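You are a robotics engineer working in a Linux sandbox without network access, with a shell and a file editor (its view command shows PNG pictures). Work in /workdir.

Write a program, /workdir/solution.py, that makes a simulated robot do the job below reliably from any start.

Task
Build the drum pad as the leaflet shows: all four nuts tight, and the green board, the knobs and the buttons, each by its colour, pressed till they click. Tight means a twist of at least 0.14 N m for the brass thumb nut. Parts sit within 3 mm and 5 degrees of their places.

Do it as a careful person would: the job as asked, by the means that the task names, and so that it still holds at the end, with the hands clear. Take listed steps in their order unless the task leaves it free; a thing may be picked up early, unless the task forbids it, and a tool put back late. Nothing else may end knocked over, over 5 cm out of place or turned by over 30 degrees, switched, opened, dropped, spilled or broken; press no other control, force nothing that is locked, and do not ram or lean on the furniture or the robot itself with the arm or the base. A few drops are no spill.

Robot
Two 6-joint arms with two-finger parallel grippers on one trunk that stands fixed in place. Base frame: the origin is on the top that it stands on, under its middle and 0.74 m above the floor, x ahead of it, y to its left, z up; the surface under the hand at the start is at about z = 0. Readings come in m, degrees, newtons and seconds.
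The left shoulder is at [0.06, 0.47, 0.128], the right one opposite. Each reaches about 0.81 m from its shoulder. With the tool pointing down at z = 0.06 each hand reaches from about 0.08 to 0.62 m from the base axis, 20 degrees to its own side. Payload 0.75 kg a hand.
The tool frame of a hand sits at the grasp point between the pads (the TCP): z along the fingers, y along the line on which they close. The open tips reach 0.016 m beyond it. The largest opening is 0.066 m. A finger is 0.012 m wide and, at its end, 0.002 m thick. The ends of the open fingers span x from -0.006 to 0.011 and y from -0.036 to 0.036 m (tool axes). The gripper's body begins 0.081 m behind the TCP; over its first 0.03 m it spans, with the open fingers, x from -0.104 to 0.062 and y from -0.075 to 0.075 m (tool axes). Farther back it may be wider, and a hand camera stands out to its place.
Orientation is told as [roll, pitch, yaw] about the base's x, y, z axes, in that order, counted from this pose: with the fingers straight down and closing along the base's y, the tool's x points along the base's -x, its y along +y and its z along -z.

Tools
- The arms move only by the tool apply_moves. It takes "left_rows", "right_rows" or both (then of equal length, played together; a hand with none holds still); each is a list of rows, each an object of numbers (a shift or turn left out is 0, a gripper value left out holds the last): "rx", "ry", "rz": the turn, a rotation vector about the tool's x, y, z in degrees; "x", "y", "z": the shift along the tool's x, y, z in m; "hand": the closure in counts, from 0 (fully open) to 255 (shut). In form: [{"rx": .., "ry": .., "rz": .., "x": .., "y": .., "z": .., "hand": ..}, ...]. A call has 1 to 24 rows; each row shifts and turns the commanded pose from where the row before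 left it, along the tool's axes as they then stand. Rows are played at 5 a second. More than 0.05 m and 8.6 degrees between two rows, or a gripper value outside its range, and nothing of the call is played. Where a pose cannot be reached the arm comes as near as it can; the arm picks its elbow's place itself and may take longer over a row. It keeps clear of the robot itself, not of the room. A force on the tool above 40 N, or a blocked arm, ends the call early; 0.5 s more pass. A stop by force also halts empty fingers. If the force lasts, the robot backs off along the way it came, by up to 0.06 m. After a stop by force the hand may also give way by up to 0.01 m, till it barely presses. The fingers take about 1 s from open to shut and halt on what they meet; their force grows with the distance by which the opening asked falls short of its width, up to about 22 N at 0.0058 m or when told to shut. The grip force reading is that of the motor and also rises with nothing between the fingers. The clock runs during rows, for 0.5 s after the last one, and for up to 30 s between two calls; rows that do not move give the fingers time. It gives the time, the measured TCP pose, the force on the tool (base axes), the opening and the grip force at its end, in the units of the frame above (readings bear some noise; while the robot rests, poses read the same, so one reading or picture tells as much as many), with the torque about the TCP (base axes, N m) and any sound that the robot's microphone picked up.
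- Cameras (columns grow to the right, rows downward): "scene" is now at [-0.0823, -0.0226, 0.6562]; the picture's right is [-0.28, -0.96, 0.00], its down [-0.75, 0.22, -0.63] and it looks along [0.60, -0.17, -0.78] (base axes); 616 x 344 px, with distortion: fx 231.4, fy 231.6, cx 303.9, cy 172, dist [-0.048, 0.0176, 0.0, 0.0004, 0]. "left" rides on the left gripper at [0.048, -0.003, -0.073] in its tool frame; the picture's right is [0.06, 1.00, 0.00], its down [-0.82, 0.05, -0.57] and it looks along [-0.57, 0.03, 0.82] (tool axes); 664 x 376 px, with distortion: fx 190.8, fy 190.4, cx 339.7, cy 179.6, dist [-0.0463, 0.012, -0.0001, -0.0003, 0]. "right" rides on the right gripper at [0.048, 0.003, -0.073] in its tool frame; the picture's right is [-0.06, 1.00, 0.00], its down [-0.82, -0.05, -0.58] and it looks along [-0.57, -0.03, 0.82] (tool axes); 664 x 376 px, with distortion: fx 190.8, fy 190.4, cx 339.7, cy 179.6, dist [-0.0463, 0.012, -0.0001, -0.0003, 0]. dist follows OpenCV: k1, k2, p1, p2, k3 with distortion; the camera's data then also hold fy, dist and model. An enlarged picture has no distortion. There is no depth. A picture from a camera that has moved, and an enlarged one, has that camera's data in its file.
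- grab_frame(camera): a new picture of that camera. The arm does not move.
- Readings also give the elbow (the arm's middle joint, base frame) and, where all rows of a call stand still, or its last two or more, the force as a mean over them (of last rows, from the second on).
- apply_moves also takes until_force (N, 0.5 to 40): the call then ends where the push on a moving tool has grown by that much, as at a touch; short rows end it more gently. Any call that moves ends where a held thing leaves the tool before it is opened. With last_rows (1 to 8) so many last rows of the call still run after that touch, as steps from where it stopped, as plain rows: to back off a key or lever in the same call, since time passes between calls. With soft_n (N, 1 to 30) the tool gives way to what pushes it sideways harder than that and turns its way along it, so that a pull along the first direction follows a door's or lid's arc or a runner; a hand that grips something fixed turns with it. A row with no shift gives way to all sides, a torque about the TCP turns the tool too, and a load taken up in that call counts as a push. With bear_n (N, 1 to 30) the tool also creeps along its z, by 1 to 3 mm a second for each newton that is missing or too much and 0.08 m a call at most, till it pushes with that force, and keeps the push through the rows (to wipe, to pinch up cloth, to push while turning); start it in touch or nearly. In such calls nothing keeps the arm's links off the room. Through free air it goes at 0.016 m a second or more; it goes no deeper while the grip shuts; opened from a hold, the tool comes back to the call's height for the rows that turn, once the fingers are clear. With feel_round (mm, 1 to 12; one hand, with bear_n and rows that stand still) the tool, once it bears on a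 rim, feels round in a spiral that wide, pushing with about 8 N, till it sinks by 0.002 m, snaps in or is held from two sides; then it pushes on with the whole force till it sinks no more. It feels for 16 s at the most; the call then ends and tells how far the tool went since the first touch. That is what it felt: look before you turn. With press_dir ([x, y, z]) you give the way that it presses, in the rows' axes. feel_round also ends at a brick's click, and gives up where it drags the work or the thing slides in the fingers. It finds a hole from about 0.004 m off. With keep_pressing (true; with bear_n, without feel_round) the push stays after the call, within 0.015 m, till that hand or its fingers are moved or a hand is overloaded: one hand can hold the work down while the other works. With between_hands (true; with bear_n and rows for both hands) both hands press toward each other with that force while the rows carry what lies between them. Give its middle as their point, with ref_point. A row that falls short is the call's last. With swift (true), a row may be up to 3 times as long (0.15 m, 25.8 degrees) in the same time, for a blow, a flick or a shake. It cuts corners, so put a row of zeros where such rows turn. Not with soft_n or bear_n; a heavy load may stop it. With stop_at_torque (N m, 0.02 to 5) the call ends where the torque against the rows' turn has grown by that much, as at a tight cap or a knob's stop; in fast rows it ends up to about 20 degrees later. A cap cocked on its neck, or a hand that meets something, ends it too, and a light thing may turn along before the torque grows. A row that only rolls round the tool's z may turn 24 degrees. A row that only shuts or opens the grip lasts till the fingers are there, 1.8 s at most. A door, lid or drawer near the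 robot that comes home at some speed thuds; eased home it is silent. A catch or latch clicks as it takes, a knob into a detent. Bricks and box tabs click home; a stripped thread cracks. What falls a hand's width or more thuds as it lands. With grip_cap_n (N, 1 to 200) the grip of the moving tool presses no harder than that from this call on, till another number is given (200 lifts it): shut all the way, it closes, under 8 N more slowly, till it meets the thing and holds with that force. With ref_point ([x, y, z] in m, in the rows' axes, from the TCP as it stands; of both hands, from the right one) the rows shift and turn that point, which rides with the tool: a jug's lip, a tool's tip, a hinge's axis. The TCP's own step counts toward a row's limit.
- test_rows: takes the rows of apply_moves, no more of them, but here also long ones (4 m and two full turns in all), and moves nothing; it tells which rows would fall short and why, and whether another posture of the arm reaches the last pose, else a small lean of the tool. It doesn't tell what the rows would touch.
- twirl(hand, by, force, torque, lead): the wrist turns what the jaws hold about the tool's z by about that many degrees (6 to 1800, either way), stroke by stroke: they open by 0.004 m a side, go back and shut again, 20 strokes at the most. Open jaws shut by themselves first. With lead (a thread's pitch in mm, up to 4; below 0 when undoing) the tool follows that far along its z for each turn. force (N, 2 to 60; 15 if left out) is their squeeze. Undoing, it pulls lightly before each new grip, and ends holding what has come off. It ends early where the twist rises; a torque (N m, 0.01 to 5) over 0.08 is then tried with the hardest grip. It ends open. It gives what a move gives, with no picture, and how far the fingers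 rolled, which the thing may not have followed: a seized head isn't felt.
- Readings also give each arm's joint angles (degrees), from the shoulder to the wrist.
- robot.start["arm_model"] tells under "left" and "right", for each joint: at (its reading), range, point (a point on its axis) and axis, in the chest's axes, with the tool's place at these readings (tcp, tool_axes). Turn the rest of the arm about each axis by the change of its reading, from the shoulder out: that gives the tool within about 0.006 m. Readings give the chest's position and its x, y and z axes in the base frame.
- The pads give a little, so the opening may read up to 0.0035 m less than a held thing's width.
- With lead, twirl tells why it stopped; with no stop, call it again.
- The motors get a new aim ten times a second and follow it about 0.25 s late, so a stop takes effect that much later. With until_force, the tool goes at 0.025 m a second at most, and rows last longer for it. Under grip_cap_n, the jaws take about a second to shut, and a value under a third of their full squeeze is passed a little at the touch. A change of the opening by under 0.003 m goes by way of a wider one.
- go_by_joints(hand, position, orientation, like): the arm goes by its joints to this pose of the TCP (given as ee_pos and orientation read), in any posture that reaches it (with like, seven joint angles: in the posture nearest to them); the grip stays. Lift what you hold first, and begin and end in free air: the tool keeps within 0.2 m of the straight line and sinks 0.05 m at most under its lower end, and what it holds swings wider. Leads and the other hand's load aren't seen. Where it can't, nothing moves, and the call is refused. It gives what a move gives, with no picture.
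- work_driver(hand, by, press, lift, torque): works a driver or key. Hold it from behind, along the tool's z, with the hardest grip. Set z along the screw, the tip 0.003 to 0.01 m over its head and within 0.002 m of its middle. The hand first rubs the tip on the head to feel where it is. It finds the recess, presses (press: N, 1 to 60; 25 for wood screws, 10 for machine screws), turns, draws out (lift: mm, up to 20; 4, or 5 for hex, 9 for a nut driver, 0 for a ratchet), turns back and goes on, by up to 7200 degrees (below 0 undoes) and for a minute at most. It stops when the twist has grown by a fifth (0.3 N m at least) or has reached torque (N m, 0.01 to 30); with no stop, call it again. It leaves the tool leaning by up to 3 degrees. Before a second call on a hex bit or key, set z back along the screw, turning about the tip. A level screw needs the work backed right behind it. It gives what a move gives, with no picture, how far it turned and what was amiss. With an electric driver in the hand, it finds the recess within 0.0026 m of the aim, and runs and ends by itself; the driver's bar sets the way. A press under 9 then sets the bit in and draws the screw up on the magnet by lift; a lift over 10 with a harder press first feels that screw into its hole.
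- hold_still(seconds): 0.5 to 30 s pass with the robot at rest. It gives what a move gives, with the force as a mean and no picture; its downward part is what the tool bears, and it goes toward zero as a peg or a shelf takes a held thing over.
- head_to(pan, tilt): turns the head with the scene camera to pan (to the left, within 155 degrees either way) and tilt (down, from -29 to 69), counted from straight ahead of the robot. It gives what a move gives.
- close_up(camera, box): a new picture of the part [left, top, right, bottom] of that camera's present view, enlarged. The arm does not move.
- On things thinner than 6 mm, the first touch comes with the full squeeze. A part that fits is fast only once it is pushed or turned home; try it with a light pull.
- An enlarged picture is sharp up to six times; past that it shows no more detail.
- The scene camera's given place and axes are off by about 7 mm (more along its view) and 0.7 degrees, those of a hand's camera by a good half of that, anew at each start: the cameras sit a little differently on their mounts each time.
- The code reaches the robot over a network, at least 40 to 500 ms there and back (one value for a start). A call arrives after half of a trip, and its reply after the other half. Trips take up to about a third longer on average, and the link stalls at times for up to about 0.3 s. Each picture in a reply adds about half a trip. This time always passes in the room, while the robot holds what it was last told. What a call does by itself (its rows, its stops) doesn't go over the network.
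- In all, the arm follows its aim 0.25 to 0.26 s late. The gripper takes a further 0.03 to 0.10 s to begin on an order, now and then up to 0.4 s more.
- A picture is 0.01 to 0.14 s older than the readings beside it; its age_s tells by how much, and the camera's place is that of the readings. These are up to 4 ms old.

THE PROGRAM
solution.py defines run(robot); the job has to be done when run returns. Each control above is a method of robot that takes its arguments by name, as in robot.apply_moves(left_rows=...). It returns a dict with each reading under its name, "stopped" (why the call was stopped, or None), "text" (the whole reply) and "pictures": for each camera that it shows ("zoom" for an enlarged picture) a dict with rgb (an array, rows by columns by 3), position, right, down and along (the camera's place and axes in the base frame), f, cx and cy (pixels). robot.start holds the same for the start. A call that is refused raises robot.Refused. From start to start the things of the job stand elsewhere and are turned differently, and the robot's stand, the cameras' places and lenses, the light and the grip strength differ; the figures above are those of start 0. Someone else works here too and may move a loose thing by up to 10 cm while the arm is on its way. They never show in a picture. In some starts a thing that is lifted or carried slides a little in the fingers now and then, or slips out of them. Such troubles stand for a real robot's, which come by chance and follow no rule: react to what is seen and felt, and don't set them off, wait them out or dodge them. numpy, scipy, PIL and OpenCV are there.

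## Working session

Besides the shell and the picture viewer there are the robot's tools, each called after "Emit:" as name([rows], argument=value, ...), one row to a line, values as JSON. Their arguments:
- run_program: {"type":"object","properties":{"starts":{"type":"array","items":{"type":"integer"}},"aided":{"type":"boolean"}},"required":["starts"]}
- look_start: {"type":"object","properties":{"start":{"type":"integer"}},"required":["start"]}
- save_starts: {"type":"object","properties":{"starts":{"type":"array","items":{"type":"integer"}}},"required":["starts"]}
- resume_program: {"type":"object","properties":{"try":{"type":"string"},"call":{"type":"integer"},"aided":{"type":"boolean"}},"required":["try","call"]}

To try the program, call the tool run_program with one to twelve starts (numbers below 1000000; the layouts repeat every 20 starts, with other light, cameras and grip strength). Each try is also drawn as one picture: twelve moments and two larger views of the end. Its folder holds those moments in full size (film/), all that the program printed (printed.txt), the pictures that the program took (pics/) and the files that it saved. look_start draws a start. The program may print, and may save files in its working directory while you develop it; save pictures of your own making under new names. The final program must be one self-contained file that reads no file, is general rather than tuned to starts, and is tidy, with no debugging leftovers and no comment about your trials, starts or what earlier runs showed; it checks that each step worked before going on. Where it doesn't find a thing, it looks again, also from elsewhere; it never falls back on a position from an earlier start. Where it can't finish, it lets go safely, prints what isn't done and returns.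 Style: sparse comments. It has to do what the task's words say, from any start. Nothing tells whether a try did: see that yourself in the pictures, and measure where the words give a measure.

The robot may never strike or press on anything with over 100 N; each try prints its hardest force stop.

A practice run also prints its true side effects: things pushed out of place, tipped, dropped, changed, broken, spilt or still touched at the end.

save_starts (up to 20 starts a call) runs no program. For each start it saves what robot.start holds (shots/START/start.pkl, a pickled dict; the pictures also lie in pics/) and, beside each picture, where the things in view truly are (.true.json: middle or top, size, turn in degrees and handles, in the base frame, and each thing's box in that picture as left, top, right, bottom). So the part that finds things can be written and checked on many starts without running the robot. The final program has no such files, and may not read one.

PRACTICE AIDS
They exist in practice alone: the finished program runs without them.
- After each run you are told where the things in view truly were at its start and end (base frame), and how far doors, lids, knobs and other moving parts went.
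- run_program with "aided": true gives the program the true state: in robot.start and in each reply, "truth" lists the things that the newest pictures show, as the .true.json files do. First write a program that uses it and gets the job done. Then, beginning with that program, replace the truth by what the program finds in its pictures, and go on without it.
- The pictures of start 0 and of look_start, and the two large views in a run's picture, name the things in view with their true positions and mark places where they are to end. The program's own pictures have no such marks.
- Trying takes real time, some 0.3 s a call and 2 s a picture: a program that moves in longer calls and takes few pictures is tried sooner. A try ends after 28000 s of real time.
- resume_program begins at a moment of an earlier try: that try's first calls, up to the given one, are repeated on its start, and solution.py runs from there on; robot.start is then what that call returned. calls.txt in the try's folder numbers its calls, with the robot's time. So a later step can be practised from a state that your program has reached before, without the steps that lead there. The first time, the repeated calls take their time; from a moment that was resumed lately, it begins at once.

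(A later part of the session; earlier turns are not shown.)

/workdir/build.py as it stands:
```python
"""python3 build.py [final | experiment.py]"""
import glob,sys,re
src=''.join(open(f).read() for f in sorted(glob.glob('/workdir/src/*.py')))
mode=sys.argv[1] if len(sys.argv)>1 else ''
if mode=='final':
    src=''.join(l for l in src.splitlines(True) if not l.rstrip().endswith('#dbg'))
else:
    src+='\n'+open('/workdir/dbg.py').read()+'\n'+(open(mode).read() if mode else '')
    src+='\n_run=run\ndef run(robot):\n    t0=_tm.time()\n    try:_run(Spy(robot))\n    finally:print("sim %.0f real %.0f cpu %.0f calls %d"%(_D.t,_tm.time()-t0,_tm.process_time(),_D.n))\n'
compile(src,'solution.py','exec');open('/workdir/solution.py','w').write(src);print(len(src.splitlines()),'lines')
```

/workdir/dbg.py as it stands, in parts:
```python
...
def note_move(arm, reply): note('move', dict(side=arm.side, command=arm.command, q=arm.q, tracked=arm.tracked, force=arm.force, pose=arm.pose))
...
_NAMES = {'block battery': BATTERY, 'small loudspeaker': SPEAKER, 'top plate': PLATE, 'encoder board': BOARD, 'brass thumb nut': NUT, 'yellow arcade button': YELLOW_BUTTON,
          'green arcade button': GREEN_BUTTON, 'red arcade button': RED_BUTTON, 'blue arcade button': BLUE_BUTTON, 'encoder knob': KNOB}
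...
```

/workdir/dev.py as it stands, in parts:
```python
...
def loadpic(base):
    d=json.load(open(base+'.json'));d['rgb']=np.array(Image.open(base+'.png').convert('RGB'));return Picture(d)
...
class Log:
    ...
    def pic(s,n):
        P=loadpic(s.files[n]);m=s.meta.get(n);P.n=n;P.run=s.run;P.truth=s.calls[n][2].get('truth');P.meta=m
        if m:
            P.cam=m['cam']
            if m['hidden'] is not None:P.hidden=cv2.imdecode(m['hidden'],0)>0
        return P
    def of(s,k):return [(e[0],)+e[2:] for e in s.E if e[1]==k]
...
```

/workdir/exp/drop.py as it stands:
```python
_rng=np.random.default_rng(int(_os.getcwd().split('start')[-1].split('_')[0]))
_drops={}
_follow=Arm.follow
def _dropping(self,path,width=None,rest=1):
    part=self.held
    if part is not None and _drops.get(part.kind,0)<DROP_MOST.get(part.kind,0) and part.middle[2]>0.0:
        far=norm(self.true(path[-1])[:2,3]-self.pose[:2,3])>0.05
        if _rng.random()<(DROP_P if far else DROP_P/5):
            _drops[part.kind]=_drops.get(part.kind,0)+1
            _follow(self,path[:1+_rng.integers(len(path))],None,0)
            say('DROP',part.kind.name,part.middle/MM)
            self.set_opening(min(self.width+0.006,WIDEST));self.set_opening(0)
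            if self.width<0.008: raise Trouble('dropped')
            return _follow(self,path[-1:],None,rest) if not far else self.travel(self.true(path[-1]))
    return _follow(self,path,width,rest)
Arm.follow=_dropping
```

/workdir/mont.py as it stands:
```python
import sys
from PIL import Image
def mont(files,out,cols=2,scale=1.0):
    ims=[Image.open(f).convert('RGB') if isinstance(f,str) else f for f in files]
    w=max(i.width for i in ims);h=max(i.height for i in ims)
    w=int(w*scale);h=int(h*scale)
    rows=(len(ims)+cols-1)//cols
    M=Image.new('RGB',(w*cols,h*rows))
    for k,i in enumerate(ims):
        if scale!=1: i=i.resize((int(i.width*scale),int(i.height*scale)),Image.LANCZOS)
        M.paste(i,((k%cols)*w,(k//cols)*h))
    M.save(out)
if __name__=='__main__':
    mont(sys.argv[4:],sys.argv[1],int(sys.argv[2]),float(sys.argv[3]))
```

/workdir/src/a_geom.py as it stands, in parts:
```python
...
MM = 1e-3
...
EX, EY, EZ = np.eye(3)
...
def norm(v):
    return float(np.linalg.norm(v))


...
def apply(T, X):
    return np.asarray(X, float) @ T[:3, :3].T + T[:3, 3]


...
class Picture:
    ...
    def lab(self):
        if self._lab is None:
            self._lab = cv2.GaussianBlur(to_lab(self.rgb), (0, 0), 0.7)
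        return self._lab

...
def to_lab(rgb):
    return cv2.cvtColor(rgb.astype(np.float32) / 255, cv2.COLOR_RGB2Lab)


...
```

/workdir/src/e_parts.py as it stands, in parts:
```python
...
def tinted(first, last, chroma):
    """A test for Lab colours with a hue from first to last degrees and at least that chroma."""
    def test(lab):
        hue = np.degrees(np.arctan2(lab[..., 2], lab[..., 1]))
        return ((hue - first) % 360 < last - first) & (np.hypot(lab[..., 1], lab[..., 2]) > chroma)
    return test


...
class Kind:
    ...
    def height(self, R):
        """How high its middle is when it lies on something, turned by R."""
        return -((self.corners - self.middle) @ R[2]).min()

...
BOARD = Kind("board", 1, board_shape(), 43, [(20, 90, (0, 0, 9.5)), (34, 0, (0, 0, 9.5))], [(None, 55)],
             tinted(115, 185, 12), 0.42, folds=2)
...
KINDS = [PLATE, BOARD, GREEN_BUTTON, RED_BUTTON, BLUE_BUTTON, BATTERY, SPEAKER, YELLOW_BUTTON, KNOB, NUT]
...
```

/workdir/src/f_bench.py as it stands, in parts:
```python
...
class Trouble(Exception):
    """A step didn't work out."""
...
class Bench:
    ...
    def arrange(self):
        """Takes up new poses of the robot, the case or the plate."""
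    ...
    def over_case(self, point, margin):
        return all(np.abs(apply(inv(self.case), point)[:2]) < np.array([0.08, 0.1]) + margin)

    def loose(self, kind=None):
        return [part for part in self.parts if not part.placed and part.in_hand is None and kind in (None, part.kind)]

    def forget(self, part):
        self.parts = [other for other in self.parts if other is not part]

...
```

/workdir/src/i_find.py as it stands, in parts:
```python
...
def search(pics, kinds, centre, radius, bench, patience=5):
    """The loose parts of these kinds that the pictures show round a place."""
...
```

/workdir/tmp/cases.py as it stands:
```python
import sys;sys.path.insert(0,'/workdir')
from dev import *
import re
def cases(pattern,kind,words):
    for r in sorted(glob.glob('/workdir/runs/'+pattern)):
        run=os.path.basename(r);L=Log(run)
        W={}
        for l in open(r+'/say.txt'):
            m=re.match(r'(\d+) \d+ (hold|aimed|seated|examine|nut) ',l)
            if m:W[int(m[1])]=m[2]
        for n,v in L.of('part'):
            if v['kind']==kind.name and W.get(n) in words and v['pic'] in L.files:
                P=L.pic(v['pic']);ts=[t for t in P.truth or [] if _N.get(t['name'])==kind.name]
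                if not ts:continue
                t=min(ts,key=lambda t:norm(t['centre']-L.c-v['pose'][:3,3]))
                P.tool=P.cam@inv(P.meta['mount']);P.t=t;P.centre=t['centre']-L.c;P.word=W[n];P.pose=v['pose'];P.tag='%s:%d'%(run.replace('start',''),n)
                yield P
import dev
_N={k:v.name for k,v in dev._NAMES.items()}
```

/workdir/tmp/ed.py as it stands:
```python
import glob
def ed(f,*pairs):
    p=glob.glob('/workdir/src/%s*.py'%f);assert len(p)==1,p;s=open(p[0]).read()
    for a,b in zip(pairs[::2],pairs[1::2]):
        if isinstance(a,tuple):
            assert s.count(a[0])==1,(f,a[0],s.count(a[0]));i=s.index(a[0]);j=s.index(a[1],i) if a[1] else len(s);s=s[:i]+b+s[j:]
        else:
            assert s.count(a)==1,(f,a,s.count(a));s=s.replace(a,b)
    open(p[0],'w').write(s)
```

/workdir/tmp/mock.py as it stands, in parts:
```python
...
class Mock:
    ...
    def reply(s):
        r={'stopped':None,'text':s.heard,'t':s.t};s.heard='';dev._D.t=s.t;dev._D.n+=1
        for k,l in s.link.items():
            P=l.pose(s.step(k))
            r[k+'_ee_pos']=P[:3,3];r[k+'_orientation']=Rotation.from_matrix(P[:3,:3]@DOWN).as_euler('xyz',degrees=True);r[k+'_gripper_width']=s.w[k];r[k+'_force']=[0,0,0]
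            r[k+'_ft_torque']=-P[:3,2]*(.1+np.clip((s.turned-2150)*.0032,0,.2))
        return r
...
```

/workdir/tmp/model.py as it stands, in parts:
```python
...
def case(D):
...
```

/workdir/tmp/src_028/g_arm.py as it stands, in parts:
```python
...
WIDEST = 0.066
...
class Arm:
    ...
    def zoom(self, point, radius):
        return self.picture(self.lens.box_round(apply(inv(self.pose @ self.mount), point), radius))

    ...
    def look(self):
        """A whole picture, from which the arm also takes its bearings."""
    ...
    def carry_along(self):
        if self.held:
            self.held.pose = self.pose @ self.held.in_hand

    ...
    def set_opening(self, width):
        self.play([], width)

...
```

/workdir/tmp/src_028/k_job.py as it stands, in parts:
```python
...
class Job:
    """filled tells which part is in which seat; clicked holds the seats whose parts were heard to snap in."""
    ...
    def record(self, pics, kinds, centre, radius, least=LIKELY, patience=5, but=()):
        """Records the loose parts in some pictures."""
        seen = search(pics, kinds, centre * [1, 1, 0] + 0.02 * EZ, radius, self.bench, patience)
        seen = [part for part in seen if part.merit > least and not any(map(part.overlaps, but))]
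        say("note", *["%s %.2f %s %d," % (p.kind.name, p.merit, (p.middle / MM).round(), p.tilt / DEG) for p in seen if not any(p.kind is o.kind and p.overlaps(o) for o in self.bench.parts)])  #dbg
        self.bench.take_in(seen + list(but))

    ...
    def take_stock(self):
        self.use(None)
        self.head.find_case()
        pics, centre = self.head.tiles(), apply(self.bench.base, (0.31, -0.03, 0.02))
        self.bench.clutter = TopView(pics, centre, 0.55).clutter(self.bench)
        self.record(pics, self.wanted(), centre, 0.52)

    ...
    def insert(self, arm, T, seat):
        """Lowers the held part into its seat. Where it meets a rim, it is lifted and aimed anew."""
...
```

```bash
cd /workdir/tmp && python3 - <<'E'
from ed import ed
ed('k_job','''        if not bench.loose(kind):
            self.take_stock()
''','''        if not bench.loose(kind):
            self.take_stock()
        if not bench.loose(kind):
            self.record([self.head.zoom(bench.case[:3, 3] + 0.05 * EZ, 0.11)], [kind], bench.case[:3, 3], 0.13, 0.45)
''','''        if not part.examined:
            self.bench.forget(part)
            self.bench.blanks.append(part)
        raise''','''        self.bench.discount(part)
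        raise''','''            bench.forget(part)
            bench.blanks.append(part)
''','''            bench.discount(part)
''','''            if arm.held and arm.width < 0.008:
                self.bench.forget(arm.held)
                arm.held = None
''','','''        if arm.width < 0.008:
            raise Trouble("the %s slipped out" % kind.name)
''','','''                    try:
                        if attempt:
''','''                    self.bench.strayed = seat.kind if attempt and seat not in self.filled else None
                    try:
                        if attempt:
''')
ed('f_bench','''    def in_reach(self''','''    def discount(self, part):
        self.forget(part)
        self.blanks.append(part)

    def in_reach(self''',"blanks are parts that weren't there at a close look. strayed is the\n    kind","blanks are finds that came to nothing at a close look. strayed is\n    the kind")
ed('g_arm','''        note_move(self, reply)  #dbg
        self.carry_along()
''','''        note_move(self, reply)  #dbg
        self.carry_along()
        if self.held and (self.width < 0.008 or "left the tool" in reply["text"]):
            lost, self.held = self.held, None
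            self.bench.forget(lost)
            raise Trouble("the %s slipped out" % lost.kind.name)
''','''        self.set_opening(min(self.width + spare, WIDEST))
        if self.held:
            self.held.in_hand = self.held = None
''','''        if self.held:
            self.held.in_hand = self.held = None
        self.set_opening(min(self.width + spare, WIDEST))
''')
ed('e_parts','tinted(50, 115, 5)','tinted(50, 150, 5)')
E
cat > h5.py <<'E'
import sys;sys.path.insert(0,'/workdir')
import dev
from dev import *
P=loadpic('/workdir/runs/028_start163/pics/417_zoom');lab=to_lab(P.rgb)
for u,v in((300,150),(350,180),(320,210),(330,245)):
    l=lab[v,u];print(l,np.degrees(np.arctan2(l[2],l[1])))
E
python3 h5.py; grep -n "left the tool" -B1 -A1 ../runs/025_start123/say.txt | cut -c1-60; python3 - <<'E'
import sys;sys.path.insert(0,'/workdir')
from dev import *
L=Log('025_start123')
for n in (43,44,45,472,473):
    if 't' in L.calls[n][2]:print(n,L.calls[n][0],L.calls[n][2]['right_gripper_width'],L.calls[n][2]['t'])
E
ls *.py | tr '\n' ' '; head -30 s4.py
```

```text
[ 14.28 -10.95  13.72] 128.60405
[10.24 -9.03 10.91] 129.62747
[14.19 -8.73 15.02] 120.18594
[66.29  4.3  29.89] 81.81958
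22-43 57 way in 0.19 [49.3 56.6 42.9 10.7 67.3 -42.0]
23:44 60    > apply_moves stopped in row 10 (right hand): th
24:44 60 STOPPED stopped in row 10 (right hand): the held th
25-44 60 TROUBLE the right arm met something
--
350-471 641 look right 1.86 0.49 22.13 [-0.0 0.1 0.5 -0.1 0.
351:472 642    > apply_moves stopped in row 1 (right hand): 
352:472 642 STOPPED stopped in row 1 (right hand): the held 
353-472 642 TROUBLE the right arm met something
44 apply_moves 0.0 59.7
45 apply_moves 0.0099 60.6
472 apply_moves 0.0 642.3
473 apply_moves 0.0099 643.2
an.py an2.py an3.py an4.py b1.py ba.py bat.py bat2.py c1.py c2.py c3.py cases.py col.py d1.py d2.py d3.py d4.py d5.py d6.py data.py e1.py e2.py e3.py e4.py e5.py e6.py ed.py fing.py h1.py h2.py h3.py h4.py h5.py inside.py kin.py l.py leaf.py m.py mock.py model.py mv.py p1.py p2.py parts.py pl.py q.py res.py s1.py s2.py s3.py s4.py shapes.py slack.py solution_028.py studs.py t1.py v.py w.py from cases import *
import dev
for run in ('020_start69','020_start67','020_start65'):
  Ps=list(cases(run,NUT,('nut','hold','seated')))
  for P in Ps[:12]:
    T=frame(None,P.centre-NUT.middle) if P.word!='hold' else P.pose
    g=near_pose(P,NUT,[T],spread(3,1));h=near_pose(P,NUT,[shifted(T,[.002,.001,-.002])],spread(3,3))
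    print(P.tag,P.word,P.t['foot_top_z'][0],P.t['centre'][2],'%.2f'%g.merit,dev._fmt(g.pose[:3,3]/MM),'%.1f |'%(g.tilt/DEG),dev._fmt(h.pose[:3,3]/MM),'%.1f'%(h.tilt/DEG),dev._fmt(apply(inv(P.tool),g.middle)/MM))
ims=[]
for P in Ps[3:9]:
    g=near_pose(P,NUT,[frame(None,P.centre-NUT.middle)],spread(3,1));Q=P.patch(g.middle,.016,.00007);ims.append(label(draw(Q,NUT.shape,inv(Q.cam)@g.pose,1),P.tag))
mont(ims[::2],'/workdir/tmp/a.png',3,1)
```

```bash
cd /workdir/tmp && cat > h6.py <<'E'
"""regression of the first stock-taking"""
import sys;sys.path.insert(0,'/workdir')
import dev,time
from dev import *
tot=[0,0,0]
for d in sorted(glob.glob('/workdir/runs/%s_start*'%sys.argv[1])):
    run=d.split('/')[-1];L=Log(run)
    class R:start=L.start
    job=Job(R);pm=L.of('pic');first=[(n,v) for n,v in pm if v['side']][0]
    job.bench.base=first[1]['base'];job.bench.arrange()
    H=[n for n,v in pm if n<first[0]][-6:];t0=time.time()
    found=search([L.pic(m) for m in H],KINDS,apply(job.bench.base,(.31,-.03,.02)),.52,job.bench)
    T={tuple(np.round(t['centre'],2)):t for m,c in L.calls.items() if m<=H[-1] for t in c[2].get('truth') or [] if t['name'] in dev._NAMES}.values()
    ok=lambda p,t:dev._NAMES[t['name']] is p.kind and norm((p.middle-t['centre']+L.c)[:2])<.014
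    miss=[(t['name'],t['tilt']) for t in T if not any(ok(p,t) for p in found)];false=['%s %.2f %s'%(p.kind.name,p.merit,(p.middle/MM).round()) for p in found if not any(ok(p,t) for t in T)]
    tot=np.add(tot,[len(found),len(miss),len(false)])
    if miss or false:print(run,len(found),miss,false,'%.1fs'%(time.time()-t0))
print(tot)
E
(python3 h6.py '02[14]' > o1.txt &  python3 h6.py '02[57]' > o2.txt; wait); cat o1.txt o2.txt; python3 e6.py nut | tail -12
```

```text
021_start81 15 [('encoder board', 20)] [] 8.7s
024_start117 15 [('small loudspeaker', 22)] [] 11.2s
[350   2   0]
027_start141 16 [('encoder board', 20)] ['board 0.42 [ 158. -264.   39.]'] 8.3s
[352   1   1]
021_81:416 180 dt -0 [-0.17  0.04 -0.93] merit 0.65 good 0.64 rival 0.35 raw z -0.2
021_81:429 180 dt -0 [-0.28 -0.01 -0.78] merit 0.65 good 0.64 rival 0.39 raw z -1.7
021_81:442 180 dt -0 [-0.16  0.17 -0.63] merit 0.65 good 0.63 rival 0.35 raw z 1.4
021_83:424 180 dt -0 [-0.7   0.07 -0.92] merit 0.63 good 0.62 rival 0.49 raw z -4.4
021_83:427 180 dt -0 [-0.92 -0.21 -0.83] merit 0.62 good 0.60 rival 0.48 raw z -1.9
021_83:440 180 dt -0 [-0.83  0.08 -1.19] merit 0.62 good 0.61 rival 0.49 raw z -4.0
021_83:443 180 dt -0 [-0.71 -0.06 -0.88] merit 0.61 good 0.59 rival 0.45 raw z -1.8
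021_83:446 180 dt -0 [-0.48  0.13 -0.92] merit 0.62 good 0.61 rival 0.40 raw z -2.0
021_86:295 90 dt 0 [ 0.88  0.39 -0.12] merit 0.55 good 0.55 rival 0.00 raw z 2.2
021_86:298 90 dt -0 [0.53 0.6  0.23] merit 0.68 good 0.68 rival 0.43 raw z -0.0
021_94:146 0 dt 0 [ 1.12  2.86 -0.22] merit 0.74 good 0.74 rival 0.56 raw z -1.2
62 [-0.29  0.27 -0.07  0.06] [0.49 0.65 0.41 0.18] [0.12 0.12 0.18] 0.3s each
```

```bash
cd /workdir/tmp && python3 - <<'E'
from ed import ed
ed('i_find','''    perched = kind is bench.strayed and bench.over_case(point, 0.5 * kind.radius)
''','''    strayed = kind is bench.strayed
    perched = strayed and bench.over_case(point, 0.5 * kind.radius)
''','''(20,) * perched if kind.folds else (25, 50, 130, 155) * (perched or bool(known))''','''(20,) * (strayed or kind is BOARD) if kind.folds else (25, 50, 130, 155) * (strayed or bool(known))''',
'range(2 if known else perched)','range(2 if known else strayed)','    On the case a part may lie at any tilt and height.','    A strayed part may lie at any tilt, and on the case at any height.')
E
(python3 h6.py '02[14]' > o1.txt &  python3 h6.py '02[57]' > o2.txt; wait); cat o1.txt o2.txt; cd ..; python3 tmp/mock.py 009_start18 | tail -2; cat exp/drop.py | sed -e '/if self.width<0.008/d' > exp/d.py; (cat exp/d.py; echo "DROP_P=0.55;DROP_MOST={NUT:1,YELLOW_BUTTON:1,GREEN_BUTTON:1,RED_BUTTON:1,BLUE_BUTTON:1,KNOB:2}") > exp/dropB.py; python3 build.py exp/dropB.py; echo 2300 > tmp/cap
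```

```text
021_start81 16 [('encoder board', 20)] ['board 0.62 [ 153. -264.   55.]'] 8.3s
024_start117 15 [('small loudspeaker', 22)] [] 13.4s
[351   2   1]
025_start121 16 [('encoder board', 20)] ['board 0.62 [ 154. -263.   54.]'] 9.3s
027_start141 16 [('encoder board', 20)] ['board 0.65 [ 152. -262.   55.]'] 9.9s
[352   2   2]
523 1015   press 1.16 [-0.1 -0.1 2.8] [0.0 0.0 0.0]
[] 1020.7000000000642 20.715605394
2279 lines
```

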